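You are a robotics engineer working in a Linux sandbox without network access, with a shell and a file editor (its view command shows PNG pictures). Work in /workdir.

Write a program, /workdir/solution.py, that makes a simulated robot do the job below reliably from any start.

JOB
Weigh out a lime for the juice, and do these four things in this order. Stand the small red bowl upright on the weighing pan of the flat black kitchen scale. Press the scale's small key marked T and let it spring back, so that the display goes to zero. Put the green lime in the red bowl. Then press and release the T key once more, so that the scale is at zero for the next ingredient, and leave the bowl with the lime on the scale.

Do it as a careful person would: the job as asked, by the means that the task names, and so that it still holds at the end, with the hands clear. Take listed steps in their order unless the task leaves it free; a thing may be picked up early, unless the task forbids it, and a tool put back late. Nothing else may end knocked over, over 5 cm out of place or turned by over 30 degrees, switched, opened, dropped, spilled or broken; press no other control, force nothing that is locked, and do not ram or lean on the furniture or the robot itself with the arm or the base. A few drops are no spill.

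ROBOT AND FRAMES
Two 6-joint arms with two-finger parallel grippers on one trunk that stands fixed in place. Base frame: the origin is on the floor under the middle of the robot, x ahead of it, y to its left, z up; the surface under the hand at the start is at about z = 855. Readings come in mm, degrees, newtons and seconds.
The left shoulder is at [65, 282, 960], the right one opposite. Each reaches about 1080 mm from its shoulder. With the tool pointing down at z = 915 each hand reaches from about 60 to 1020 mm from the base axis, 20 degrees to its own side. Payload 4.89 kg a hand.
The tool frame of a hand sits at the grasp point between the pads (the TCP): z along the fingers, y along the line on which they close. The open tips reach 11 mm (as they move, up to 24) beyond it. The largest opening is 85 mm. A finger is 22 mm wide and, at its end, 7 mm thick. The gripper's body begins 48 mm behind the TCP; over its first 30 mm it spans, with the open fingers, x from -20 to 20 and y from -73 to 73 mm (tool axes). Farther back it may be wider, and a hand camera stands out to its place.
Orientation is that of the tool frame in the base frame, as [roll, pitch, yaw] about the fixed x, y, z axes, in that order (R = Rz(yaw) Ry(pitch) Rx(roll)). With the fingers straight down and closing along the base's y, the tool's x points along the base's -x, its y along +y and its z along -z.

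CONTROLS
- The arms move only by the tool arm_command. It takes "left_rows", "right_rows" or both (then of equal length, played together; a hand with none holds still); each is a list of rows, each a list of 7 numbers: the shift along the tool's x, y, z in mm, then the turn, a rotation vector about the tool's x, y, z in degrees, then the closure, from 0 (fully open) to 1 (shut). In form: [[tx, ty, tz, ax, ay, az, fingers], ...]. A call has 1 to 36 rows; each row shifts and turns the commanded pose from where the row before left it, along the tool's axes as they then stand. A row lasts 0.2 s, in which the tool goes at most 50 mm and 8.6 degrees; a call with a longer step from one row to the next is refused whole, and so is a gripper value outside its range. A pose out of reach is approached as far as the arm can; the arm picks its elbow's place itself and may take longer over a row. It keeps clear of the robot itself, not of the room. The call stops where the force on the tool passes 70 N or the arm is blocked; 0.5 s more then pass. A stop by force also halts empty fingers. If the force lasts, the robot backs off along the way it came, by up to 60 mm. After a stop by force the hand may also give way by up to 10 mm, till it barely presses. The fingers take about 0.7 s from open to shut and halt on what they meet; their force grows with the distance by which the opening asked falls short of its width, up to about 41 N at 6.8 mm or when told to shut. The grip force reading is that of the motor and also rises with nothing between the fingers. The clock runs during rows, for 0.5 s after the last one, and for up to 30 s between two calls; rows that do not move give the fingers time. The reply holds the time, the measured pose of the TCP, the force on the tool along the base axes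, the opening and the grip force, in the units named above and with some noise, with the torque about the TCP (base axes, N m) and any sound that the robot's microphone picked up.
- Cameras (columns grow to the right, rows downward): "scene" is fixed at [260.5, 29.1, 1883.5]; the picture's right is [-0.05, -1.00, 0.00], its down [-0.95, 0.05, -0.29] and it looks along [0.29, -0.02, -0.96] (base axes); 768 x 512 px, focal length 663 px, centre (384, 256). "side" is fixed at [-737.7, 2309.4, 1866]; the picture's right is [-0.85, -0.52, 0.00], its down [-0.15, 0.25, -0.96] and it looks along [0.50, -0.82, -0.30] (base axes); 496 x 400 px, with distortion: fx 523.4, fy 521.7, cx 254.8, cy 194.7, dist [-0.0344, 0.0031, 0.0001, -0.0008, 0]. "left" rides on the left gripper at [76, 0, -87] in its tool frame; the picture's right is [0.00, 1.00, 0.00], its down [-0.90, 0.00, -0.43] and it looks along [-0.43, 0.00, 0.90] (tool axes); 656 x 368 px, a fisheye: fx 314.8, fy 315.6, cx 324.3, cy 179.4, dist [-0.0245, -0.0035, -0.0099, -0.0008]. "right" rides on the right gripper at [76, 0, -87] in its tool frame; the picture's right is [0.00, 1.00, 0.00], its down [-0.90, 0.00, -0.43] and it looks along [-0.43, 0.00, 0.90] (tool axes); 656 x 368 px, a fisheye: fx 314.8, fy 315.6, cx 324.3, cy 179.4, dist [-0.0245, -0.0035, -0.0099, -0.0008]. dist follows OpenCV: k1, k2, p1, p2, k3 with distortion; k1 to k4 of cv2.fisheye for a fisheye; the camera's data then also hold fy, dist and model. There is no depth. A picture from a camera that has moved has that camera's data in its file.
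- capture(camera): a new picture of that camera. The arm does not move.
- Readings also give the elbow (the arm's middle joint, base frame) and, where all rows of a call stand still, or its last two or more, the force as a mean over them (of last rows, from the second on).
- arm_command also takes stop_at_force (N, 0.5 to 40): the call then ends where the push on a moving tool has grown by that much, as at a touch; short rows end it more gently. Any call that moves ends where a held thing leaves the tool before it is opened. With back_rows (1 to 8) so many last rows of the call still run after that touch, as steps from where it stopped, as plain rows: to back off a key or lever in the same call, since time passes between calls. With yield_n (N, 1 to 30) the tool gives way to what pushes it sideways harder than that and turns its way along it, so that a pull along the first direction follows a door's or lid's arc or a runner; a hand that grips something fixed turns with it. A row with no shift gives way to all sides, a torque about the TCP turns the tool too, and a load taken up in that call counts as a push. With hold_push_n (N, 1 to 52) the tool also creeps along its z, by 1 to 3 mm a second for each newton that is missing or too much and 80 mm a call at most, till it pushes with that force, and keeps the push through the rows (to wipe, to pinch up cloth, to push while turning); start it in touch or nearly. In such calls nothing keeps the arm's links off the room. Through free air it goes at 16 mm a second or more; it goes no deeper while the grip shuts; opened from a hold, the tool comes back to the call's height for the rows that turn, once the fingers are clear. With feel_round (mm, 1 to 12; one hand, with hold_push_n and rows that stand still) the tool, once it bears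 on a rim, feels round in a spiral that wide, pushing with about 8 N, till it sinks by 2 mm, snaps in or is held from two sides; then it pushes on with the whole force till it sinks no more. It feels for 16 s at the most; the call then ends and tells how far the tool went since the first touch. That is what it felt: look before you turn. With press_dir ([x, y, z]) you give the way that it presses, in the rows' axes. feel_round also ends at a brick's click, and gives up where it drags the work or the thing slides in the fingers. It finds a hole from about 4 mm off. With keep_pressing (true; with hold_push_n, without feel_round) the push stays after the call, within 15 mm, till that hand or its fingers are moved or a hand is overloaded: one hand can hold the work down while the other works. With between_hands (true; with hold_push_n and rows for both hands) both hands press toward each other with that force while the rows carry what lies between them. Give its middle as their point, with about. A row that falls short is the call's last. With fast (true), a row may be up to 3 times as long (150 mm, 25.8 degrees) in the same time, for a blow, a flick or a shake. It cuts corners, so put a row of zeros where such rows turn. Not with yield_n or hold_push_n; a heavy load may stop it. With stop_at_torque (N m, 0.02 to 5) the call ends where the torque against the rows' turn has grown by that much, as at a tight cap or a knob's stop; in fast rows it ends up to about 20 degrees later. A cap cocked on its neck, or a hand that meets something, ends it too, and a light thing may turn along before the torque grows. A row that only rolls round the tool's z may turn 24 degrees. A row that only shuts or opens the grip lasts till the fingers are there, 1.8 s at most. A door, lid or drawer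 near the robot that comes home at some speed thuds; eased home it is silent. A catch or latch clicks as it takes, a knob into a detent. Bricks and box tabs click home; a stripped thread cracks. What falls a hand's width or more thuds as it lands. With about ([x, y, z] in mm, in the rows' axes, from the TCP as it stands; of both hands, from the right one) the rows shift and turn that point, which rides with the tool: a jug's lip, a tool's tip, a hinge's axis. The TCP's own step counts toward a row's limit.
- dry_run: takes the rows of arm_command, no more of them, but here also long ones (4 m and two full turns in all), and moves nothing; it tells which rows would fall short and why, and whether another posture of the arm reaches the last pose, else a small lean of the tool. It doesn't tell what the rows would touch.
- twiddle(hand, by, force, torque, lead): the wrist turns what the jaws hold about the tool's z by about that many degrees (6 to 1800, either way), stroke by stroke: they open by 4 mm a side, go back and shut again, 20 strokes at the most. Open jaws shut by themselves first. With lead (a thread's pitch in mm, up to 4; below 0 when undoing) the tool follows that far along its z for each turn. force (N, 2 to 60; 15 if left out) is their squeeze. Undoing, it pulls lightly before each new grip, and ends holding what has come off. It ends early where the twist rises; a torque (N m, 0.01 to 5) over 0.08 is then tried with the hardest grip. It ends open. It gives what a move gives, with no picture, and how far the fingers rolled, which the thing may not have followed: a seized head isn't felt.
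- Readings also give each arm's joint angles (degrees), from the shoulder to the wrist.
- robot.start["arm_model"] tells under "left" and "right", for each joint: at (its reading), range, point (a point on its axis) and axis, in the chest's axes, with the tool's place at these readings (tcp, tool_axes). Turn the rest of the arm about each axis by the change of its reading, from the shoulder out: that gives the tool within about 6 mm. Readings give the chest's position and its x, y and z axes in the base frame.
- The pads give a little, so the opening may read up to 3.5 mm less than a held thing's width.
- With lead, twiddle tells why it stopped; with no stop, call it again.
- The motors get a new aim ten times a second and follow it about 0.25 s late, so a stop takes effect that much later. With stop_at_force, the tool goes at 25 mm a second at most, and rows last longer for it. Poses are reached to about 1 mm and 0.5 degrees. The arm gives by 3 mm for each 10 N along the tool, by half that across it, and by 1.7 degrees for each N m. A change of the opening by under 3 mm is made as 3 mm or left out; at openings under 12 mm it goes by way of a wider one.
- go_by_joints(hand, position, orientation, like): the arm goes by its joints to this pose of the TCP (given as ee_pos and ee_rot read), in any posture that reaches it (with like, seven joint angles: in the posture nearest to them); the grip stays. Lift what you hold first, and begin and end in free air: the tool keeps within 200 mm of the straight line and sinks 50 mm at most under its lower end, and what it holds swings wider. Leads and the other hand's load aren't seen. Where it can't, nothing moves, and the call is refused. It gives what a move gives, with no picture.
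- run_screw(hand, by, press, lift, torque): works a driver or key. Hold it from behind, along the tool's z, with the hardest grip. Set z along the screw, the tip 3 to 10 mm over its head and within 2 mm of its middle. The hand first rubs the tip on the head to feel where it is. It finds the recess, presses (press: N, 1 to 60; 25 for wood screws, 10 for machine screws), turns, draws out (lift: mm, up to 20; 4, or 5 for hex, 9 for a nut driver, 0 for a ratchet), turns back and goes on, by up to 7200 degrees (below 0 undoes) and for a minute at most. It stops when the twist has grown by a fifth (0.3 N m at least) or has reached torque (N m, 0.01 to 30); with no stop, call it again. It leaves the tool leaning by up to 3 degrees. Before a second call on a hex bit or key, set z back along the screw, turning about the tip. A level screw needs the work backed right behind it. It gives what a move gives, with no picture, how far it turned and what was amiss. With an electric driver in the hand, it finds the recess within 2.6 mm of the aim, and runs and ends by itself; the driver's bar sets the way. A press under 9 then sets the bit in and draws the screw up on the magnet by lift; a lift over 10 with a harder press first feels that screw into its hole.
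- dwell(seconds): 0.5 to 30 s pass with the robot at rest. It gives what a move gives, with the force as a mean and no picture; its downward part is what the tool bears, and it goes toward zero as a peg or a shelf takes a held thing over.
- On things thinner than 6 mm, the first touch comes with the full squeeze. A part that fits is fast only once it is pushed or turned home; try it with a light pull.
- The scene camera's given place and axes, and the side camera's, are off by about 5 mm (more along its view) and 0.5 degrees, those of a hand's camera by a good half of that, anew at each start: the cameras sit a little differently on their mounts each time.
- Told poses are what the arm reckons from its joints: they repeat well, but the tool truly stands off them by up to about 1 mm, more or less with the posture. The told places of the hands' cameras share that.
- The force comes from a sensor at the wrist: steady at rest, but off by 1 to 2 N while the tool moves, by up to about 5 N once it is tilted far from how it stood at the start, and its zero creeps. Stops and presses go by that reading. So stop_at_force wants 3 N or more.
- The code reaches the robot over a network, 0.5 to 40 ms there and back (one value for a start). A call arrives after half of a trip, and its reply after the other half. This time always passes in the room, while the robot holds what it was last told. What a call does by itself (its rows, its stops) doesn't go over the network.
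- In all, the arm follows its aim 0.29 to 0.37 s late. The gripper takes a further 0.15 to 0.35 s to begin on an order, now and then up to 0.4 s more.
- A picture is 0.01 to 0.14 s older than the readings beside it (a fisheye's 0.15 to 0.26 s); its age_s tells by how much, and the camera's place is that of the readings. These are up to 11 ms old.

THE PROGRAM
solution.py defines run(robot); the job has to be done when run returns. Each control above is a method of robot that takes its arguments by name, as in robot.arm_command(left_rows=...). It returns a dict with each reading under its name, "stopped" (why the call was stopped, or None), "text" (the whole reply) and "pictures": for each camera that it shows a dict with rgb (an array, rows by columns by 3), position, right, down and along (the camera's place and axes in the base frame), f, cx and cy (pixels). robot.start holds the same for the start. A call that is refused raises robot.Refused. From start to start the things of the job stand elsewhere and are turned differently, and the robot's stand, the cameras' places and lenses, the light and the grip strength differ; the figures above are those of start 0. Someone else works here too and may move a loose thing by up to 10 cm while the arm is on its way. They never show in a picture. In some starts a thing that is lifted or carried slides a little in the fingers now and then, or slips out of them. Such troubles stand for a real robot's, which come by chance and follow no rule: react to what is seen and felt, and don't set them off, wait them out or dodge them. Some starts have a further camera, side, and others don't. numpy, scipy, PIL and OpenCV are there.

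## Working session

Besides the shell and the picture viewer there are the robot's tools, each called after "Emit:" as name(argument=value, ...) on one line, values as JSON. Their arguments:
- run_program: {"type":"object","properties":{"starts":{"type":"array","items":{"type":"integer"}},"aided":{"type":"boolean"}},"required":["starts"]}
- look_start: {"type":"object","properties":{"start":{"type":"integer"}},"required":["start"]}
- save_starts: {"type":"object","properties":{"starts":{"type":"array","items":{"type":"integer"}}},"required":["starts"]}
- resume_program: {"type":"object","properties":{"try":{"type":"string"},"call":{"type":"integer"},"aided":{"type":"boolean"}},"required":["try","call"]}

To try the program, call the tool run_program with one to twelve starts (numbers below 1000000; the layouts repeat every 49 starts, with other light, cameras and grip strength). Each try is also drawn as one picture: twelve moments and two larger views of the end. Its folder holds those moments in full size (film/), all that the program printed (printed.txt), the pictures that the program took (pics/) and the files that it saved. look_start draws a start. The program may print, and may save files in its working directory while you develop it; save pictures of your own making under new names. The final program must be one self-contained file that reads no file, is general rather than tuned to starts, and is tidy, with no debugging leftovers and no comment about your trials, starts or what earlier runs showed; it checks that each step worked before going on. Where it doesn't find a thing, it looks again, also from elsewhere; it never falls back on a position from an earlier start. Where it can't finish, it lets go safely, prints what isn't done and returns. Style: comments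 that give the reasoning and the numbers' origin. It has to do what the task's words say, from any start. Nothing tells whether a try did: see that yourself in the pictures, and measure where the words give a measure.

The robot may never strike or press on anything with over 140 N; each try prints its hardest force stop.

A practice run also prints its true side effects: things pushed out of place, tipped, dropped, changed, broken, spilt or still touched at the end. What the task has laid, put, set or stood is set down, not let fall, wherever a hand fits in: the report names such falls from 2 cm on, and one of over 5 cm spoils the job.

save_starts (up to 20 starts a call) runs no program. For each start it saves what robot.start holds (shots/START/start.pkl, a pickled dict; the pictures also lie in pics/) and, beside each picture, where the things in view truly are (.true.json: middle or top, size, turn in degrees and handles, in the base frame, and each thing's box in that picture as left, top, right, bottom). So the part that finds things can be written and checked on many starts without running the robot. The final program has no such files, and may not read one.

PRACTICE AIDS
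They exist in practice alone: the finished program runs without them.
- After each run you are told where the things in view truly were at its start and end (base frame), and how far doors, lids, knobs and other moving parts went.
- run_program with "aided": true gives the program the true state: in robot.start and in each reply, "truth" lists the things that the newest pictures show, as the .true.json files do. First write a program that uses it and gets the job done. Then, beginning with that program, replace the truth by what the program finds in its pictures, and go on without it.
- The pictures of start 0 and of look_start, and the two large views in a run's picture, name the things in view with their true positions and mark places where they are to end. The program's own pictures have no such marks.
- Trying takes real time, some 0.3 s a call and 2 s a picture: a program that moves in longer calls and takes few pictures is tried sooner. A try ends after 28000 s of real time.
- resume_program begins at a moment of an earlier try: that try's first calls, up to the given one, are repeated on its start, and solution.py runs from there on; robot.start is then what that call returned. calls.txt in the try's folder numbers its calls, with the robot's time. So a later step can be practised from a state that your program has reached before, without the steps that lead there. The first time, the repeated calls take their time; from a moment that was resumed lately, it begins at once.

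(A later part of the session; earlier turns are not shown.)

```bash
cd /workdir && cat src/a_geo.py
```

```text
import collections
import itertools
import math

import cv2
import numpy as np
from scipy import ndimage
from scipy.optimize import least_squares, minimize
from scipy.spatial.transform import Rotation

COUNTER_Z = 855.0
UP = np.array([0.0, 0.0, 1.0])
BOWL_WALL = np.array([(0, 2.5), (23, 2.5), (39, 15.0), (47, 29.0)])


# ---------------------------------------------------------------------------
# Poses. A pose is a 4 x 4 matrix; most helpers also take stacks of them.
# ---------------------------------------------------------------------------

def unit(v):
    v = np.asarray(v, float)
    return v / (np.linalg.norm(v, axis=-1, keepdims=True) + 1e-12)


def make_pose(rot, pos):
    rot, pos = np.asarray(rot, float), np.asarray(pos, float)
    pose = np.zeros(np.broadcast_shapes(rot.shape[:-2], pos.shape[:-1]) + (4, 4))
    pose[..., :3, :3], pose[..., :3, 3], pose[..., 3, 3] = rot, pos, 1.0
    return pose


def turn(axis, degrees):
    vector = np.radians(np.asarray(degrees, float))[..., None] * unit(axis)
    flat = Rotation.from_rotvec(vector.reshape(-1, 3)).as_matrix()
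    return flat.reshape(vector.shape[:-1] + (3, 3))


def flat_pose(x, y, yaw, z=0.0):
    return make_pose(turn(UP, yaw), np.stack(np.broadcast_arrays(x, y, z), -1))


def apply(pose, points):
    return np.asarray(points, float) @ np.swapaxes(pose[..., :3, :3], -1, -2) + (
        pose[..., None, :3, 3] if pose.ndim > 2 else pose[:3, 3])


def shifted(pose, vector):
    return make_pose(pose[..., :3, :3], pose[..., :3, 3] + vector)


def tool_rotation(heading, lean, roll):
    """Fingers down, leaning by `lean` toward `heading`, rolled about their own axis.

    With no roll the hand camera is on the side that faces away from the heading.
    """
    return turn(UP, heading) @ turn([0, 1, 0], 180.0 - np.asarray(lean, float)) @ turn(UP, roll)


def camera_pose(picture):
    return make_pose(Rotation.from_matrix(np.stack([picture[k] for k in ("right", "down", "along")], -1))
                     .as_matrix(), picture["position"])


def between(a, b, step_mm, step_deg):
    """Poses along the straight way from a (left out) to b."""
    vector = Rotation.from_matrix(a[:3, :3].T @ b[:3, :3]).as_rotvec()
    shift = b[:3, 3] - a[:3, 3]
    count = max(1, math.ceil(max(np.linalg.norm(shift) / step_mm,
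                                 math.degrees(np.linalg.norm(vector)) / step_deg)))
    part = np.arange(1, count + 1)[:, None] / count
    return make_pose(a[:3, :3] @ Rotation.from_rotvec(part * vector).as_matrix(),
                     a[:3, 3] + part * shift)


def pose_gap(a, b):
    """How far the hand's outermost parts (some 200 mm from the TCP) travel from a to b."""
    cosine = ((a[..., :3, :3] * b[..., :3, :3]).sum((-1, -2)) - 1) / 2
    return (np.linalg.norm(a[..., :3, 3] - b[..., :3, 3], axis=-1)
            + 200.0 * np.arccos(np.clip(cosine, -1, 1)))


# ---------------------------------------------------------------------------
# The robot's shape, as balls (x, y, z, radius)
# ---------------------------------------------------------------------------

def tip_reach(width):
    """How far the finger tips stand beyond the TCP: 11 mm open, 24 mm shut.

    Each finger swings on a link of 57 mm that stands out by 40 degrees when open.
    """
    sine = math.sin(math.radians(40)) - (85.0 - width) / 114.0
    return 11.0 + 57.0 * (math.sqrt(1 - sine ** 2) - math.cos(math.radians(40)))


def finger_balls(width):
    """Both fingers with their linkage, in the tool frame; the first 16 balls are the pads."""
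    tip, half = tip_reach(width), width / 2
    swing = math.radians(40) - math.asin(math.sin(math.radians(40)) - (85.0 - width) / 114.0)
    knuckle = np.array([30.6 + 31.7 * math.cos(swing - 0.12), -83.5 + 31.7 * math.sin(swing - 0.12)])
    outer, inner, root = np.array([half + 25, tip - 51]), np.array([half + 8, tip - 44]), np.array([13, -77])
    pads = [(x, side * (half + 3.5), tip - z, 4.0)
            for z in (3.5, 12, 21, 30) for x in (-7.5, 7.5) for side in (-1, 1)]
    links = []
    for side in (-1, 1):
        for y, z in np.linspace(knuckle, outer, 4):
            links += [(x, side * y, z, 9.0) for x in (-6, 6)]
        for y, z in np.linspace(root, inner, 3)[1:]:
            links += [(x, side * y, z, 9.0) for x in (-12, 12)]
        links += [(0, side * (half + 9), tip - 34, 9.0), (0, side * 36, -84, 16.0)]
    return np.array(pads + links)


# Wrist flange, gripper housing, the block on its back, and the camera on its bracket.
HOUSING_BALLS = np.array(
    [(0, 0, z, 40.0) for z in (-200, -180, -160, -140, -122)]
    + [(x, y, -105, 16.0) for x in (-16, 16) for y in (-16, 16)]
    + [(0, y, -80, 18.0) for y in (-15, 15)]
    + [(-49, y, z, 7.0) for y in (-13, 13) for z in (-109, -84)]
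    + [(48, 0, -115, 8.0), (62, 0, -109, 8.0)]
    + [(83 + x, y, -98 + z, 8.0) for y in (-7, 7) for x, z in ((11, -4), (4, 11), (-11, 4), (-4, -11))])


class ArmShape:
    """Kinematics of one arm in the posture of the start: elbow up, wrist not flipped.

    Joint angles are in radians and leave out the model's unused third joint.
    """

    def __init__(self, model, chest):
        points, axes = np.array(model["point"]), np.array(model["axis"])

        def across(v):
            return np.linalg.norm(v - axes[1] * (v @ axes[1]))

        self.base = points[0] + chest
        self.sense = np.sign(axes[0][2])
        self.offsets = (points - points[0]) @ axes[1]
        self.upper, self.fore = across(points[3] - points[1]), across(points[4] - points[3])
        self.wrist = abs((points[6] - points[5]) @ axes[5])
        self.tool = abs((model["tcp"] - points[5]) @ axes[6])
        limits = np.delete(np.array(model["range"]), 2, 0) + [3.0, -3.0]
        # Stay off the stretched elbow and the flat wrist, where the joints would race.
        limits[2, 0], limits[4] = 10.0, (14.0, 166.0)
        self.limits = np.radians(limits)

    def joints(self, poses):
        """The angles for tool poses; out of reach, the elbow's is below its limit."""
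        z = poses[..., :3, 2]
        reach = poses[..., :3, 3] - self.tool * z - self.base
        ratio = self.offsets[5] / np.hypot(reach[..., 0], reach[..., 1])
        heading = np.arctan2(reach[..., 1], reach[..., 0]) - np.arcsin(np.clip(ratio, -1, 1))
        ahead = np.stack([np.cos(heading), np.sin(heading), 0 * heading], -1)
        side = np.cross(UP, ahead)
        link = unit(np.cross(z, side))
        reach = reach - self.wrist * link
        out, high = (reach * ahead).sum(-1), reach[..., 2]
        cosine = (out ** 2 + high ** 2 - self.upper ** 2 - self.fore ** 2) / (2 * self.upper * self.fore)
        bend = np.arccos(np.clip(cosine, -1, 1))
        lift = np.arctan2(out, high) - np.arctan2(self.fore * np.sin(bend),
                                                  self.upper + self.fore * np.cos(bend))
        slope = np.arctan2(-link[..., 2], (link * ahead).sum(-1))
        back = -poses[..., :3, 0]
        roll = np.arctan2((np.cross(link, back) * z).sum(-1), (link * back).sum(-1))
        return np.stack([self.sense * heading, lift, bend, lift + bend - slope,
                         np.arccos(np.clip(self.sense * (z * side).sum(-1), -1, 1)), self.sense * roll], -1)

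    def place(self, joints):
        """The tool's pose, the links' balls, and the room in mm that the arm has from itself.

        A degree left to a joint's limit counts as 4 mm of that room.
        """
        heading, lift, bend, nod, yaw, roll = np.moveaxis(joints, -1, 0)[..., None]
        ahead = np.concatenate([np.cos(heading), self.sense * np.sin(heading), 0 * heading], -1)
        side = np.cross(UP, ahead)
        inner, outer = self.offsets[1] * side, self.offsets[3] * side
        elbow = self.base + self.upper * (np.sin(lift) * ahead + np.cos(lift) * UP)
        fore_end = elbow + self.fore * (np.sin(lift + bend) * ahead + np.cos(lift + bend) * UP)
        wrist2 = fore_end + self.offsets[5] * side
        link = np.cos(lift + bend - nod) * ahead - np.sin(lift + bend - nod) * UP
        wrist3 = wrist2 + self.wrist * link
        z = self.sense * np.cos(yaw) * side + np.sin(yaw) * np.cross(side, link)
        x = -np.cos(roll) * link - self.sense * np.sin(roll) * np.cross(z, link)
        pose = make_pose(np.stack([x, np.cross(z, x), z], -1), wrist3 + self.tool * z)

        # Start, end, radius and number of balls of each link, as they look in the pictures.
        # The forearm touches things some 26 mm sooner than its end looks.
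        fore_tip = fore_end + 26 * unit(fore_end - elbow)
        tubes = [(self.base + inner, elbow + inner, 62, 6), (elbow + inner / 2, elbow + outer, 62, 2),
                 (elbow + outer, fore_tip + outer, 48, 12), (fore_end + outer - 0.2 * inner, wrist2, 42, 6),
                 (wrist2 - 26 * link, wrist3, 42, 6), (wrist3 - 26 * z, wrist3 + 20 * z, 42, 3)]
        centres = np.concatenate([a[..., None, :] + (b - a)[..., None, :] * np.linspace(0, 1, count)[:, None]
                                  for a, b, _, count in tubes], -2)
        radii = np.concatenate([[radius] * count for _, _, radius, count in tubes])

        room = 4 * np.degrees(np.minimum(joints - self.limits[:, 0], self.limits[:, 1] - joints).min(-1))
        # With the wrist above the shoulder's axis, the arm's heading would be undecided.
        room = np.minimum(room, ((wrist3 - self.base) * ahead).sum(-1) - 110)
        hand = apply(pose, [(0, 0, -150), (0, 0, -70), (0, 0, 0), (62, 0, -100)])
        shoulder = self.base + 0 * inner
        for a, b, radius in ((shoulder + inner, elbow + inner, 62), (elbow + outer, fore_end + outer, 42),
                             (shoulder - 160 * UP, shoulder + 20 * UP, 70)):
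            span, offset = (b - a)[..., None, :], hand - a[..., None, :]
            part = np.clip((offset * span).sum(-1, keepdims=True) / (span ** 2).sum(-1, keepdims=True), 0, 1)
            room = np.minimum(room, np.linalg.norm(offset - part * span, axis=-1).min(-1) - radius - 45)
        return pose, centres, radii, room


# ---------------------------------------------------------------------------
# Obstacles: signed distance of points from simple solids
# ---------------------------------------------------------------------------

class Solid:
    """A gap to a solid counts `weight` times: what is well known and takes no harm may be passed closely."""

    weight = 1.0

    def weighted(self, weight):
        self.weight = weight
        return self

    def gaps(self, centres, radii):
        return self.weight * (self.distance(centres) - radii)


class Box(Solid):
    def __init__(self, pose, low, high):
        self.pose = pose
        self.middle, self.half = np.add(high, low) / 2, np.subtract(high, low) / 2

    def distance(self, points):
        over = np.abs((points - self.pose[:3, 3]) @ self.pose[:3, :3] - self.middle) - self.half
        x, y, z = over[..., 0], over[..., 1], over[..., 2]
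        outside = np.sqrt(np.maximum(x, 0) ** 2 + np.maximum(y, 0) ** 2 + np.maximum(z, 0) ** 2)
        return outside + np.minimum(np.maximum(np.maximum(x, y), z), 0)


class Post(Solid):
    """An upright cylinder; heights count from the counter."""

    def __init__(self, xy, radius, low, high):
        self.xy, self.radius = np.array(xy[:2], float), radius
        self.middle, self.half = COUNTER_Z + (low + high) / 2, (high - low) / 2

    def distance(self, points):
        out = np.hypot(points[..., 0] - self.xy[0], points[..., 1] - self.xy[1]) - self.radius
        over = np.abs(points[..., 2] - self.middle) - self.half
        return np.hypot(np.maximum(out, 0), np.maximum(over, 0)) + np.minimum(np.maximum(out, over), 0)


class Balls(Solid):
    def __init__(self, centres, radii):
        self.centres, self.radii = np.asarray(centres, float), np.asarray(radii, float)

    def distance(self, points):
        square = ((points ** 2).sum(-1)[..., None] + (self.centres ** 2).sum(-1)
                  - 2 * points @ self.centres.T)
        return (np.sqrt(np.maximum(square, 0)) - self.radii).min(-1)


class Dish(Solid):
    """The bowl as a shell of 5 mm, so that fingers can straddle its wall."""

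    def __init__(self, pose):
        self.pose = pose

    def distance(self, points):
        local = (points - self.pose[:3, 3]) @ self.pose[:3, :3]
        out, high = np.hypot(local[..., 0], local[..., 1]), local[..., 2]
        gaps = []
        for (r, z), (dr, dz) in zip(BOWL_WALL, np.diff(BOWL_WALL, axis=0)):
            part = np.clip(((out - r) * dr + (high - z) * dz) / (dr ** 2 + dz ** 2), 0, 1)
            gaps.append(np.hypot(out - r - part * dr, high - z - part * dz))
        return np.min(gaps, 0) - 2.5
```

```bash
cd /workdir && cat src/b_motion.py
```

```text
# ---------------------------------------------------------------------------
# Free ways
# ---------------------------------------------------------------------------

# Millimetres that the hand travels for one radian of each joint, roughly.
JOINT_LEVERS = np.array([600.0, 600.0, 450.0, 260.0, 240.0, 110.0])


class Body:
    """An arm with its hand at one opening, and the balls of what it carries (tool frame)."""

    def __init__(self, shape, width, load=()):
        self.shape = shape
        self.local = np.vstack([finger_balls(np.clip(width, 0, 85)), HOUSING_BALLS, *load])

    def balls(self, joints):
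        pose, centres, radii, room = self.shape.place(joints)
        return (pose, np.concatenate([apply(pose, self.local[:, :3]), centres], -2),
                np.concatenate([self.local[:, 3], radii]), room)

    def gap(self, joints, solids):
        """The least free distance in mm from the solids and from the arm's own limits."""
        _, centres, radii, room = self.balls(joints)
        return np.min([room] + [solid.gaps(centres, radii).min(-1) for solid in solids], 0)

    def gap_at(self, poses, solids):
        return self.gap(self.shape.joints(poses), solids)

    def crowding(self, joints, solids, extra):
        """What a millimetre of way costs at each of the postures, and how that changes with them."""
        def cost(gap):
            # Steep near contact, so that the narrowest place decides; gentle far out.
            inside = np.minimum(gap, 0) / 6
            near, far = 300 * np.exp(-np.maximum(gap, 0) / 6), 3 * np.exp(-np.maximum(gap, -30) / 25)
            return near * (1 - inside + inside ** 2 / 2) + far, -near / 6 * (1 - inside) - far / 25

        nudge = 1e-4
        poses, centres, radii, room = self.balls(joints + nudge * np.eye(7, 6, -1)[:, None])
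        plain = cost(room)[0] + (extra(poses) if extra else 0)
        total, push = plain[0].copy(), np.zeros_like(centres[0])
        for solid in solids:
            gaps = solid.gaps(centres[0], radii)
            least = gaps.min(1)
            share = np.exp((least[:, None] - gaps) / 1.5)
            value, slope = cost(least - 1.5 * np.log(share.sum(1)))
            total += value
            weight = share * (slope / share.sum(1))[:, None]
            active = weight < -2e-4
            if active.any():
                probes = solid.gaps(centres[0][active] + 0.1 * np.eye(4, 3, -1)[:, None], 0.0)
                push[active] += weight[active][:, None] * (probes[1:] - probes[0]).T / 0.1
        change = plain[1:] - plain[0] + ((centres[1:] - centres[0]) * push).sum((-1, -2))
        return total, change.T / nudge

    def relax(self, guess, solids, extra=None):
        """Bends a guessed row of postures away from the solids while keeping it short."""
        way = resample(guess, 8.0)
        tight = 1 + 3 * (self.gap(way, solids) < 25)
        effort = np.concatenate([[0], np.cumsum(way_steps(way) * (tight[1:] + tight[:-1]) / 2)])
        count = int(np.clip(effort[-1] / 50, 10, 70))
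        ticks = np.linspace(0, effort[-1], count)
        way = np.stack([np.interp(ticks, effort, column) for column in way.T], -1)
        spacing = np.maximum(way_steps(way), 2.0)
        # Sine waves leave both ends in place, and bend long stretches as readily as short ones.
        orders = np.arange(1, min(count - 1, 32))
        waves = np.sin(np.pi * np.linspace(0, 1, count)[:, None] * orders) / orders

        def bent(values):
            return way + waves @ values.reshape(-1, 6) / JOINT_LEVERS

        def objective(values):
            postures = bent(values)
            crowd, slope = self.crowding(postures, solids, extra)
            steps = np.diff(postures, axis=0) * JOINT_LEVERS
            # Equal to a step's length at the first spacing; hurrying past a solid gains nothing.
            length = (spacing + (steps ** 2).sum(1) / spacing) / 2
            price = 1 + (crowd[1:] + crowd[:-1]) / 2
            pull = (price / spacing)[:, None] * steps
            gradient = slope / JOINT_LEVERS * np.convolve(length, [0.5, 0.5])[:, None]
            gradient[1:] += pull
            gradient[:-1] -= pull
            total = price @ length
            return 1e3 * math.log(total), 1e3 * (waves.T @ gradient).ravel() / total

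        best = minimize(objective, np.zeros(6 * len(orders)), jac=True, method="L-BFGS-B",
                        options={"maxiter": 120, "maxfun": 160, "ftol": 3e-6, "maxcor": 25})
        return bent(best.x)

    def find_way(self, start, goal, solids, outward, extra=None):
        """The roomiest way found between two postures, and its least gap.

        Each guess first draws back along `outward`, out from among the things, and crosses there.
        """
        ends = np.stack([start, goal])
        wanted = min(self.gap(ends, solids).min() - 2, 16)
        straight = resample(ends, 8.0)
        if extra is None and self.gap(straight, solids).min() > max(wanted, min(wanted + 14, 30)):
            return straight, wanted
        guesses, part = [], np.linspace(0, 1, 13)
        for back, rise, swing in itertools.product((60, 140, 220, 300), (20, 130), (0, -70, 70)):
            legs = []
            for end in ends:
                pose = self.shape.place(end)[0]
                drawn = make_pose(turn(UP, swing * part ** 3) @ pose[:3, :3],
                                  pose[:3, 3] + part[:, None] * (back * outward + rise * UP))
                joints = self.shape.joints(drawn)
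                joints[0] = end
                usable = ((self.shape.place(joints[1:])[3] > 0)
                          & (np.abs(np.diff(joints, axis=0)).max(1) < 1.0))
                legs.append(joints[:1 + int(np.cumprod(usable).sum())])
            guesses.append(resample(np.vstack([legs[0], legs[1][::-1]]), 20.0))
        guesses.append(resample(ends, 20.0))
        guesses.sort(key=lambda guess: (3 + np.maximum(10 - self.gap(guess, solids), 0)
                                        + (0.3 * extra(self.shape.place(guess)[0]) if extra else 0)).sum())
        best = None, -math.inf
        for guess in guesses[:2] + guesses[3:10:3]:
            for _ in range(2):
                guess = resample(self.relax(guess, solids, extra), 4.0)
                gap = self.gap(guess, solids).min()
                if gap > best[1]:
                    best = guess, gap
                if gap > wanted:
                    return best
            if best[1] > max(8, 0.7 * wanted):
                break
        return best


def way_steps(way):
    return np.linalg.norm(np.diff(way, axis=0) * JOINT_LEVERS, axis=1)


def resample(way, step):
    length = np.concatenate([[0], np.cumsum(way_steps(way) + 1e-9)])
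    ticks = np.linspace(0, length[-1], max(3, math.ceil(length[-1] / step) + 1))
    return np.stack([np.interp(ticks, length, column) for column in way.T], -1)


# ---------------------------------------------------------------------------
# Driving one hand
# ---------------------------------------------------------------------------

class Hand:
    def __init__(self, robot, side):
        self.robot, self.side = robot, side
        self.shape = ArmShape(robot.start["arm_model"][side], np.array(robot.start["chest position"]))
        self.load = []
        self.camera_fix = np.eye(4)
        self.read(robot.start)
        self.closure = float(np.clip(1 - self.width / 85, 0, 1))
        self.mount = np.linalg.inv(self.pose) @ camera_pose(robot.start["pictures"][side])

    def read(self, reply):
        angles = reply[self.side + "_ee_rot"]
        self.pose = make_pose(Rotation.from_euler("xyz", angles, degrees=True).as_matrix(),
                              reply[self.side + "_ee_pos"])
        self.joints = self.shape.joints(self.pose)
        self.width = float(reply[self.side + "_grip_width"])
        self.stopped = reply.get("stopped")

    def body(self, width=None):
        return Body(self.shape, self.width if width is None else width, self.load)

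    def send(self, poses, **options):
        """One call whose rows lead through the given poses."""
        rows, last = [], self.pose
        for pose in poses:
            step = np.linalg.inv(last) @ pose
            vector = Rotation.from_matrix(step[:3, :3]).as_rotvec(degrees=True)
            rows.append([*map(float, step[:3, 3]), *map(float, vector), self.closure])
            last = pose
        reply = self.robot.arm_command(**{self.side + "_rows": rows}, **options)
        self.read(reply)

    def set_opening(self, width):
        self.closure = float(np.clip(1 - width / 85, 0, 1))
        self.send([self.pose] * 3)

    def slide(self, goal, step=8.0, **options):
        """A short straight move."""
        self.send(between(self.pose, goal, max(step, pose_gap(self.pose, goal) / 35), step / 2), **options)

    def follow(self, way, solids):
        """Runs through a row of postures, slower where it is tight. False if it was stopped."""
        way = resample(way, 2.0)
        poses, gaps = self.shape.place(way)[0], self.body().gap(way, solids)
        shift = np.linalg.norm(np.diff(poses[:, :3, 3], axis=0), axis=1)
        swing = pose_gap(poses[:-1], poses[1:]) - shift
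        # One measure for shift and turn: 42 of it in a row stay under both limits of a row.
        length = np.maximum.reduce([shift, 1.7 * swing, 0.6 * way_steps(way)]) + 1e-6
        # The motors lag and so cut corners; rows hardly longer than the gap keep that harmless.
        speed = np.clip(1.2 * gaps, 8.0, 30.0 if self.load else 42.0)
        speed[[0, -1]] = 4.0
        for k in [*range(len(length)), *reversed(range(len(length)))]:
            speed[k:k + 2] = np.minimum(speed[k:k + 2], math.sqrt(speed[k:k + 2].min() ** 2 + 16.0 * length[k]))
        clock = np.concatenate([[0], np.cumsum(2 * length / (speed[1:] + speed[:-1]))])
        ticks = np.linspace(0, clock[-1], max(2, math.ceil(clock[-1])) + 1)[1:]
        stops = np.round(np.interp(ticks, clock, np.arange(len(way)))).astype(int)
        # Where the gap is small, a touch ends the call at a few newtons.
        tight = ndimage.maximum_filter1d(gaps[stops] < 12, 5)
        for stretch in np.split(np.arange(len(stops)), np.flatnonzero(np.diff(tight)) + 1):
            for part in np.array_split(stretch, math.ceil(len(stretch) / 36)):
                self.send(poses[stops[part]], **({"stop_at_force": 12.0} if tight[part[0]] else {}))
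                if self.stopped or pose_gap(self.pose, poses[stops[part[-1]]]) > 12:
                    return False
        return True
```

```bash
cd /workdir && cat src/d_job.py
```

```text
# ---------------------------------------------------------------------------
# The job
# ---------------------------------------------------------------------------

# The robot's own stand: the camera mast, and the plate that carries the arms.
STAND = [Post((-100, 0), 60, -100, 800), Box(np.eye(4), [-200, -550, 0], [170, 550, 800])]
PINCH_OPENING, LIME_OPENING = 22.0, 58.0
WALL_SLOPE = 62.0
SCALE_HEIGHT = 18.0
KEY = np.array([-104.0, -55.0, 21.0])


class GiveUp(Exception):
    """The job can't be carried on; the text says why."""


def grid(*axes):
    return np.array(list(itertools.product(*axes)), float)


def bowl_balls(pose):
    rings = []
    for radius, height, count in ((46, 27, 18), (36, 15, 10), (21, 5, 8)):
        angle = np.linspace(0, 2 * np.pi, count, endpoint=False)
        points = np.stack([radius * np.cos(angle), radius * np.sin(angle), np.full(count, height)], -1)
        rings.append(np.column_stack([apply(pose, points), np.full(count, 5.0)]))
    return rings


def rim_pinch(bowl, choice):
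    """Tool poses that pinch the bowl's wall, and where the bowl will then sit in the tool frame.

    A choice holds: the place on the rim (degrees), the slope of the pads, the tool's slant
    within their plane, the side that the camera is on (+-1), how far (mm) the tips go
    past the point of contact, and the opening beforehand.
    """
    around, slope, slant = np.radians(choice[:, :3].T)[..., None]
    radial = np.hstack([np.cos(around), np.sin(around), 0 * around])
    tangent = np.cross(UP, radial)
    z = np.cos(slant) * (-np.cos(slope) * radial - np.sin(slope) * UP) + np.sin(slant) * tangent
    y = choice[:, 3:4] * (np.sin(slope) * radial - np.cos(slope) * UP)
    contact = bowl[:3, 3] + 45.5 * radial + 25 * UP
    tools = make_pose(np.stack([np.cross(y, z), y, z], -1), contact + (choice[:, 4:5] - tip_reach(4)) * z)
    # Pads flatter than the wall tip the bowl's far side up as they close.
    tipped = turn(tangent, WALL_SLOPE - choice[:, 1])
    gripped = make_pose(tipped, contact + (tipped @ (bowl[:3, 3] - contact)[..., None])[..., 0])
    return tools, np.linalg.inv(tools) @ gripped


class Job:
    def __init__(self, robot):
        self.robot = robot
        self.hands = [Hand(robot, "left"), Hand(robot, "right")]
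        self.kitchen = Kitchen(robot)
        self.kitchen.hands = self.hands
        self.surveyed = False
        self.resting = set()

    # -- getting about -------------------------------------------------------

    @property
    def outward(self):
        return -self.kitchen.frame[:3, 0]

    @property
    def facing(self):
        return math.degrees(math.atan2(self.kitchen.frame[1, 0], self.kitchen.frame[0, 0]))

    def other(self, hand):
        return self.hands[hand is self.hands[0]]

    def solids(self, hand, without=(), alone=False):
        solids = self.kitchen.solids(without, self.surveyed) + STAND
        if not alone:
            other = self.other(hand)
            pose, centres, radii, _ = other.shape.place(other.joints)
            solids.append(Balls([*centres[::2], *apply(pose, [(0, 0, -150), (15, 0, -70)])],
                                [*radii[::2] + 15, 60, 105]))
        return solids

    def plan(self, hand, goal, without=(), extra=None):
        return hand.body().find_way(hand.joints, hand.shape.joints(goal), self.solids(hand, without),
                                    self.outward, extra)

    def follow(self, hand, way, without=()):
        self.resting.discard(hand)
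        done = hand.follow(way, self.solids(hand, without))
        if not done:
            print("  stopped", hand.side, hand.stopped)
        return done

    def travel(self, hand, goal, without=(), extra=None):
        way, gap = self.plan(hand, goal, without, extra)
        print(f"  travel {hand.side} gap {gap:.1f} len {way_steps(way).sum():.0f}")
        start_gap = hand.body().gap(hand.joints, self.solids(hand, without))
        return gap > min(2, start_gap - 2) and self.follow(hand, way, without)

    def rest(self, hand):
        """Parks a hand clear of the counter, and of the other arm's way to the things of the job."""
        if hand in self.resting:
            return
        choice = grid(range(-90, 91, 10), (330, 400, 470))
        poses = flat_pose(*hand.shape.base[:2], choice[:, 0]) @ make_pose(
            tool_rotation(0, 0, 0), np.column_stack([choice[:, 1], np.full((len(choice), 2), (0, 1130))]))
        joints = hand.shape.joints(poses)
        _, centres, _, _ = hand.shape.place(joints)
        ends = [self.kitchen.poses[name][:2, 3] for name in ("scale", "bowl", "lime") if name in self.kitchen.poses]
        ends.append(apply(self.kitchen.frame, [150, 300, 0])[:2])
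        lanes = np.concatenate([np.linspace(self.other(hand).shape.base[:2], end, 10) for end in ends])
        apart = np.linalg.norm(centres[:, 6:, None, :2] - lanes, axis=-1).min((1, 2))
        score = (np.minimum(apart, 330) + 10 * np.minimum(hand.body().gap(joints, self.solids(hand)), 60)
                 - 0.1 * np.linalg.norm((joints - hand.joints) * JOINT_LEVERS, axis=1))
        if not self.travel(hand, poses[np.argmax(score)]):
            raise GiveUp(f"the {hand.side} arm can't be moved out of the way")
        self.resting.add(hand)

    # -- looking -------------------------------------------------------------

    def snap(self, hand):
        reply = self.robot.capture(camera=hand.side)
        self.kitchen.add(reply, hand)

    def viewpoint(self, hand, target, heading, dip, distance, without=()):
        """The best pose from which the hand's camera sees a point, and its cost."""
        choice = grid(range(-90, 91, 15), range(-10, 61, 10), (0, -45, 45, -90, 90), (0.8, 1, 1.25))
        rots = tool_rotation(self.facing + choice[:, 0], choice[:, 1], choice[:, 2])
        # 6 degrees off the camera's axis, the target is in the middle of what the fingers leave free.
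        sight = rots @ hand.mount[:3, :3] @ unit([0, -0.1, 1])
        eyes = target - distance * choice[:, 3:] * sight
        poses = make_pose(rots, eyes - rots @ hand.mount[:3, 3])
        joints = hand.shape.joints(poses)
        gaps = hand.body().gap(joints, self.solids(hand, alone=True))
        wanted = turn(UP, self.facing + heading) @ turn([0, 1, 0], dip) @ [1, 0, 0]
        cost = (np.degrees(np.arccos(np.clip(sight @ wanted, -1, 1))) + 0.15 * np.abs(choice[:, 2])
                + 40 * np.abs(choice[:, 3] - 1) + 3 * np.maximum(28 - gaps, 0) + 1000 * (gaps < 12)
                + 0.008 * np.linalg.norm((joints - hand.joints) * JOINT_LEVERS, axis=1))
        if self.surveyed:
            marks = target + grid((-35, 35), (-35, 35), (10,))
            rays = marks[:, None] + np.linspace(0.1, 1, 12)[:, None] * (eyes[:, None, None] - marks[:, None])
            hidden = np.any([solid.distance(rays) < 0 for solid in self.kitchen.solids(without)], 0)
            cost += 25 * hidden.any(-1).sum(-1)
        return poses[np.argmin(cost)], cost.min()

    def look(self, target, heading=0, dip=50, distance=300, hands=None, without=()):
        """Takes a picture of a point with the hand that sees it best; returns that hand."""
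        options = [(hand, *self.viewpoint(hand, target, heading, dip, distance, without))
                   for hand in hands or self.hands]
        for hand, pose, cost in sorted(options, key=lambda option: option[2]):
            print(f" look {hand.side} cost {cost:.0f}")
            if cost > 500:
                break
            if hand.body().gap_at(pose, self.solids(hand)[-1:]) < 60:
                self.rest(self.other(hand))
            if self.travel(hand, pose):
                self.snap(hand)
                return hand
        return None

    def survey(self):
        frame = self.kitchen.frame
        for hand in self.hands:
            depth = (hand.pose[:3, 3] - frame[:3, 3]) @ frame[:3, 0]
            if depth > -70:
                drawn = between(hand.pose, shifted(hand.pose, (depth + 70) * self.outward), 10.0, 5.0)
                usable = int(np.cumprod(hand.shape.place(hand.shape.joints(drawn))[3] > 30).sum())
                if usable:
                    hand.slide(drawn[usable - 1], 20.0)
        for along in (50, 430, 720):
            self.look(apply(frame, [200, along, 30]), dip=38, distance=480)
        self.surveyed = True

    # -- the bowl ------------------------------------------------------------

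    def pinches(self, hand):
        """The best rim pinches of different kinds for a hand, as (score, choice), best first."""
        bowl, body, solids = self.kitchen.poses["bowl"], hand.body(PINCH_OPENING), self.solids(hand, alone=True)

        def rate(choice):
            joints = hand.shape.joints(rim_pinch(bowl, choice)[0])
            gap = hand.shape.place(joints)[3]
            gap[gap > 0] = body.gap(joints[gap > 0], solids)
            return (np.minimum(gap, 15) + 0.2 * np.minimum(gap, 22) + 0.12 * (choice[:, 1] - WALL_SLOPE)
                    - 0.0007 * choice[:, 2] ** 2 + 0.3 * choice[:, 4] - 0.4 * np.abs(joints[:, 4] - np.pi / 2))

        choice = grid(range(0, 360, 8), (33, 41, 49, WALL_SLOPE), range(-56, 57, 8), (-1, 1), (7,))
        scores, found, random = rate(choice), [], np.random.default_rng(0)
        while len(found) < 4 and scores.max() > -12:
            best = choice[np.argmax(scores)]
            scores[(choice[:, 3] == best[3]) & (np.abs((choice[:, 0] - best[0] + 180) % 360 - 180) < 30)] = -math.inf
            for spread in (1.0, 0.5, 0.25):
                near = np.vstack([best, best + spread * random.normal(size=(120, 5)) * (4, 4, 4, 0, 2)])
                near = np.clip(near, (-999, 30, -58, -1, 4), (999, WALL_SLOPE, 58, 1, 10))
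                rating = rate(near)
                best = near[np.argmax(rating)]
            found.append((rating.max(), best))
        return sorted(found, key=lambda pair: -pair[0])

    def carrying_cost(self, held, rest_height, level):
        """Keeps a carried thing level, low, and above the counter, where a slip does little harm."""
        frame = self.kitchen.frame

        def cost(tools):
            thing = tools @ held
            depth = (thing[..., :3, 3] - frame[:3, 3]) @ frame[:3, 0]
            height = thing[..., 2, 3] - COUNTER_Z - rest_height
            return (level * (1 - thing[..., 2, 2]) + np.maximum(height - 10, 0) ** 2 / 250
                    + np.maximum(75 - depth, 0) ** 2 / 40)
        return cost

    def carry_way(self, hand, start, held, load, name, goals, dislike=0.0, alone=False):
        """A way that takes a held thing to the best of the goals (poses of the tool), and its worth."""
        is_bowl = name == "bowl"
        body = Body(hand.shape, 4 if is_bowl else 39, load)
        solids = self.solids(hand, (name,), alone)
        joints = hand.shape.joints(goals)
        gaps = np.minimum(body.gap(joints, solids), Body(hand.shape, 30 if is_bowl else 52).gap(joints, solids) + 4)
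        score = np.minimum(gaps, 20) - dislike - 0.008 * np.linalg.norm((joints - start) * JOINT_LEVERS, axis=1)
        best = np.argmax(np.where(gaps > 4, score, -math.inf))
        if gaps[best] <= 4:
            return None, -math.inf
        cost = self.carrying_cost(held, 0.0 if is_bowl else 21.0, 100.0 * is_bowl)
        way, gap = body.find_way(start, joints[best], solids, self.outward, cost)
        worst = cost(hand.shape.place(way)[0]).max()
        print(f"  carry {name} {hand.side} end {gaps[best]:.1f} gap {gap:.1f} worst {worst:.0f}")
        return way, gap - 0.1 * max(worst - 80, 0)

    def open_spots(self):
        """Places on the bare counter with room for the bowl, from where another grip may be had."""
        points = apply(self.kitchen.frame, grid(range(85, 300, 15), range(-300, 1200, 15), (18,)))
        room = np.min([solid.distance(points) for solid in self.kitchen.solids(("bowl",))[1:]], 0)
        points = points[room > 75]
        away = np.linalg.norm(points - self.kitchen.poses["bowl"][:3, 3], axis=1)
        worth = np.minimum(room[room > 75], 110) - 0.1 * away - 1000 * (away < 80)
        return points[np.argsort(-worth)[:12]] - 3 * UP

    def bowl_way(self, hand, start, held, alone=False):
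        """The way for a held bowl to the pan or else to a spot on the counter, its gap, and which it is."""
        load = bowl_balls(held)
        pan = self.kitchen.poses["scale"][:3, 3] + (SCALE_HEIGHT + 15) * UP

        def way_to(spots):
            upright = make_pose(turn(UP, np.arange(0, 360, 10))[:, None], np.asarray(spots)).reshape(-1, 4, 4)
            return self.carry_way(hand, start, held, load, "bowl", upright @ np.linalg.inv(held), alone=alone)

        way, gap = way_to([pan])
        if gap < 3:
            aside, aside_gap = way_to(self.open_spots())
            if aside_gap > gap + 1:
                return aside, aside_gap, False
        return way, gap, True

    def choose_pinch(self):
        """The hand and rim pinch that leave most room, going in and coming out."""
        options = sorted(((score, choice, hand) for hand in self.hands for score, choice in self.pinches(hand)),
                         key=lambda option: -option[0])
        best = None, None, 0.0
        for score, choice, hand in options[:5]:
            tool, held = (part[0] for part in rim_pinch(self.kitchen.poses["bowl"], choice[None]))
            body, solids = hand.body(PINCH_OPENING), self.solids(hand, alone=True)
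            gap = body.gap_at(tool, solids)
            print(f" pinch {hand.side} {choice.round()} score {score:.1f} gap {gap:.1f}")
            if gap <= max(best[2], 1):
                continue
            gap = min(gap, body.find_way(hand.joints, hand.shape.joints(tool), solids, self.outward)[1])
            if gap <= max(best[2], 1):
                continue
            _, out, direct = self.bowl_way(hand, hand.shape.joints(shifted(tool, 8 * UP)), held, alone=True)
            worth = min(gap, out + 2) * (1 if direct else 0.5)
            if worth > best[2]:
                best = hand, choice, worth
            if worth > 8:
                break
        return best[:2]

    def approach(self, hand, name, goal_for, stops):
        """Goes to a grasp, looking again at the given distances from it. False if the thing has gone."""
        planned = self.kitchen.poses[name][:3, 3].copy()
        for stop in (*stops, 0):
            goal = goal_for(self.kitchen.poses[name])
            way, gap = self.plan(hand, goal)
            print(f"  approach {stop} gap {gap:.1f}")
            if gap < 0.5:
                return False
            left = np.linalg.norm(hand.shape.place(way)[0][:, :3, 3] - goal[:3, 3], axis=1)
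            last = max(np.flatnonzero(left >= stop), default=0)
            if last and not self.follow(hand, way[:last + 1]):
                return False
            if stop:
                self.snap(hand)
                if name not in self.kitchen.poses or np.linalg.norm(self.kitchen.poses[name][:3, 3] - planned) > 10:
                    return False
        return True

    def set_down(self, hand, hover):
        """Lowers a held thing till it bears on something; False if nothing was felt."""
        hand.slide(shifted(hand.pose, -(hover - 9) * UP), 4.0, stop_at_force=4.0)
        if not hand.stopped:
            hand.slide(shifted(hand.pose, -24 * UP), 1.0, stop_at_force=3.5)
        print("  set down", hand.stopped, hand.pose[:3, 3])
        return bool(hand.stopped)

    def move_bowl(self):
        """One go at the bowl: to the pan if that can be, else out to the open counter."""
        self.look(self.kitchen.poses["bowl"][:3, 3] + 15 * UP, dip=35, distance=330, without=("bowl",))
        hand, choice = self.choose_pinch()
        if hand is None:
            raise GiveUp("there is no room to grip the bowl")
        self.rest(self.other(hand))
        hand.set_opening(PINCH_OPENING)
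        if not self.approach(hand, "bowl", lambda bowl: rim_pinch(bowl, choice[None])[0][0], (220, 45)):
            return
        held = rim_pinch(self.kitchen.poses["bowl"], choice[None])[1][0]
        hand.set_opening(0)
        print("  gripped", hand.width)
        hand.load = bowl_balls(held)
        hand.slide(shifted(hand.pose, 8 * UP), 3.0)
        self.snap(hand)
        print("  predicted", apply(hand.pose @ held, [0, 0, 15.5]).round(), math.degrees(math.acos((hand.pose @ held)[2, 2])))
        way, gap, _ = self.bowl_way(hand, hand.joints, held)
        if way is not None and self.follow(hand, way, ("bowl",)):
            self.snap(hand)
            print("  predicted", apply(hand.pose @ held, [0, 0, 15.5]).round(), math.degrees(math.acos((hand.pose @ held)[2, 2])), hand.width)
            self.set_down(hand, 15)
        hand.set_opening(PINCH_OPENING)
        hand.load = []
        hand.slide(shifted(hand.pose, -25 * hand.pose[:3, 2]), 5.0)
        self.snap(hand)

    def bowl_on_pan(self):
        offset = self.kitchen.poses["bowl"][:3, 3] - self.kitchen.poses["scale"][:3, 3]
        return np.hypot(*offset[:2]) < 20

    # -- the key -------------------------------------------------------------

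    def best_of(self, rots, tips, width, without, cost):
        """The hand and tool pose with most room among those that put the finger tips at a point."""
        poses = make_pose(rots, tips - tip_reach(width) * rots[:, :, 2])
        options = []
        for hand in self.hands:
            joints = hand.shape.joints(poses)
            gaps = hand.body(width).gap(joints, self.solids(hand, without, alone=True))
            score = (np.minimum(gaps, 14) + 0.3 * np.minimum(gaps, 30) - cost - 1000 * (gaps < 3)
                     - 0.003 * np.linalg.norm((joints - hand.joints) * JOINT_LEVERS, axis=1))
            options.append((score.max(), hand, int(np.argmax(score))))
        score, hand, index = max(options, key=lambda option: option[0])
        print(f" best {hand.side} {score:.1f}")
        return (hand, poses[index]) if score > -500 else (None, None)

    def press_key(self, force):
        choice = grid(range(-90, 91, 30), (0, 10, 20), range(-90, 91, 30))
        rots = tool_rotation(self.facing + choice[:, 0], choice[:, 1], choice[:, 2])
        hand, pose = self.best_of(rots, apply(self.kitchen.poses["scale"], KEY), 0, ("scale",),
                                  0.6 * choice[:, 1] + 0.05 * np.abs(choice[:, 0] - choice[:, 2]))
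        self.rest(self.other(hand))
        hand.set_opening(0)
        rot = pose[:3, :3]

        def above(height):
            return make_pose(rot, apply(self.kitchen.poses["scale"], KEY) + height * UP - tip_reach(0) * rot[:, 2])

        self.travel(hand, above(50))
        self.snap(hand)
        hand.slide(above(7), 10.0)
        down = between(hand.pose, above(-9), 1.0, 1.0)
        hand.send(down, stop_at_force=force)
        print("  pressed", hand.stopped, hand.pose[2, 3] - tip_reach(0))
        hand.slide(above(50), 15.0)
        self.snap(hand)

    # -- the lime ------------------------------------------------------------

    def move_lime(self):
        choice = grid(range(-90, 91, 30), (0, 12, 24, 36), range(-180, 180, 15))
        rots = tool_rotation(self.facing + choice[:, 0], choice[:, 1], choice[:, 2])
        dislike = 0.15 * choice[:, 1] + 40 * np.abs(rots[:, 2, 1])
        past = 9.0 - tip_reach(39) + tip_reach(LIME_OPENING)
        hand, pose = self.best_of(rots, self.kitchen.poses["lime"][:3, 3] + past * rots[:, :, 2], LIME_OPENING,
                                  ("lime",), dislike)
        self.look(self.kitchen.poses["lime"][:3, 3], dip=55, distance=300, hands=[hand], without=("lime",))
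        self.rest(self.other(hand))
        hand.set_opening(LIME_OPENING)
        offset = pose[:3, 3] - self.kitchen.poses["lime"][:3, 3]
        if not self.approach(hand, "lime", lambda lime: make_pose(pose[:3, :3], lime[:3, 3] + offset), (60,)):
            return
        held = np.linalg.inv(hand.pose) @ self.kitchen.poses["lime"]
        hand.set_opening(33)
        print("  gripped", hand.width)
        hand.load = [np.array([[*held[:3, 3], 21.0]])]
        hand.slide(shifted(hand.pose, 8 * UP), 3.0)
        self.snap(hand)
        spot = self.kitchen.poses["bowl"][:3, 3] + (4 + 21 + 15) * UP
        way, gap = self.carry_way(hand, hand.joints, held, hand.load, "lime",
                                  make_pose(rots, spot - rots @ held[:3, 3]), dislike)
        if way is not None and self.follow(hand, way, ("lime",)):
            self.snap(hand)
            self.set_down(hand, 15)
        hand.set_opening(50)
        hand.load = []
        hand.slide(shifted(hand.pose, -50 * hand.pose[:3, 2]), 8.0)
        self.snap(hand)

    def lime_in_bowl(self):
        return np.hypot(*(self.kitchen.poses["lime"] - self.kitchen.poses["bowl"])[:2, 3]) < 25


def run(robot):
    try:
        run2(robot)
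    except Exception:
        import traceback; print(traceback.format_exc())

def run2(robot):
    job = Job(robot)
    job.survey()
    for _ in range(4):
        if not job.bowl_on_pan():
            job.move_bowl()
    job.look(job.kitchen.poses["scale"][:3, 3], dip=55, distance=300, without=("lime","bowl","scale"))
    job.press_key(6.0)
    for _ in range(4):
        if not job.lime_in_bowl():
            job.move_lime()
    job.press_key(6.0)
    job.look(job.kitchen.poses["scale"][:3, 3], dip=55, distance=300, without=("lime","bowl","scale"))
    for hand in job.hands:
        job.rest(hand)
```

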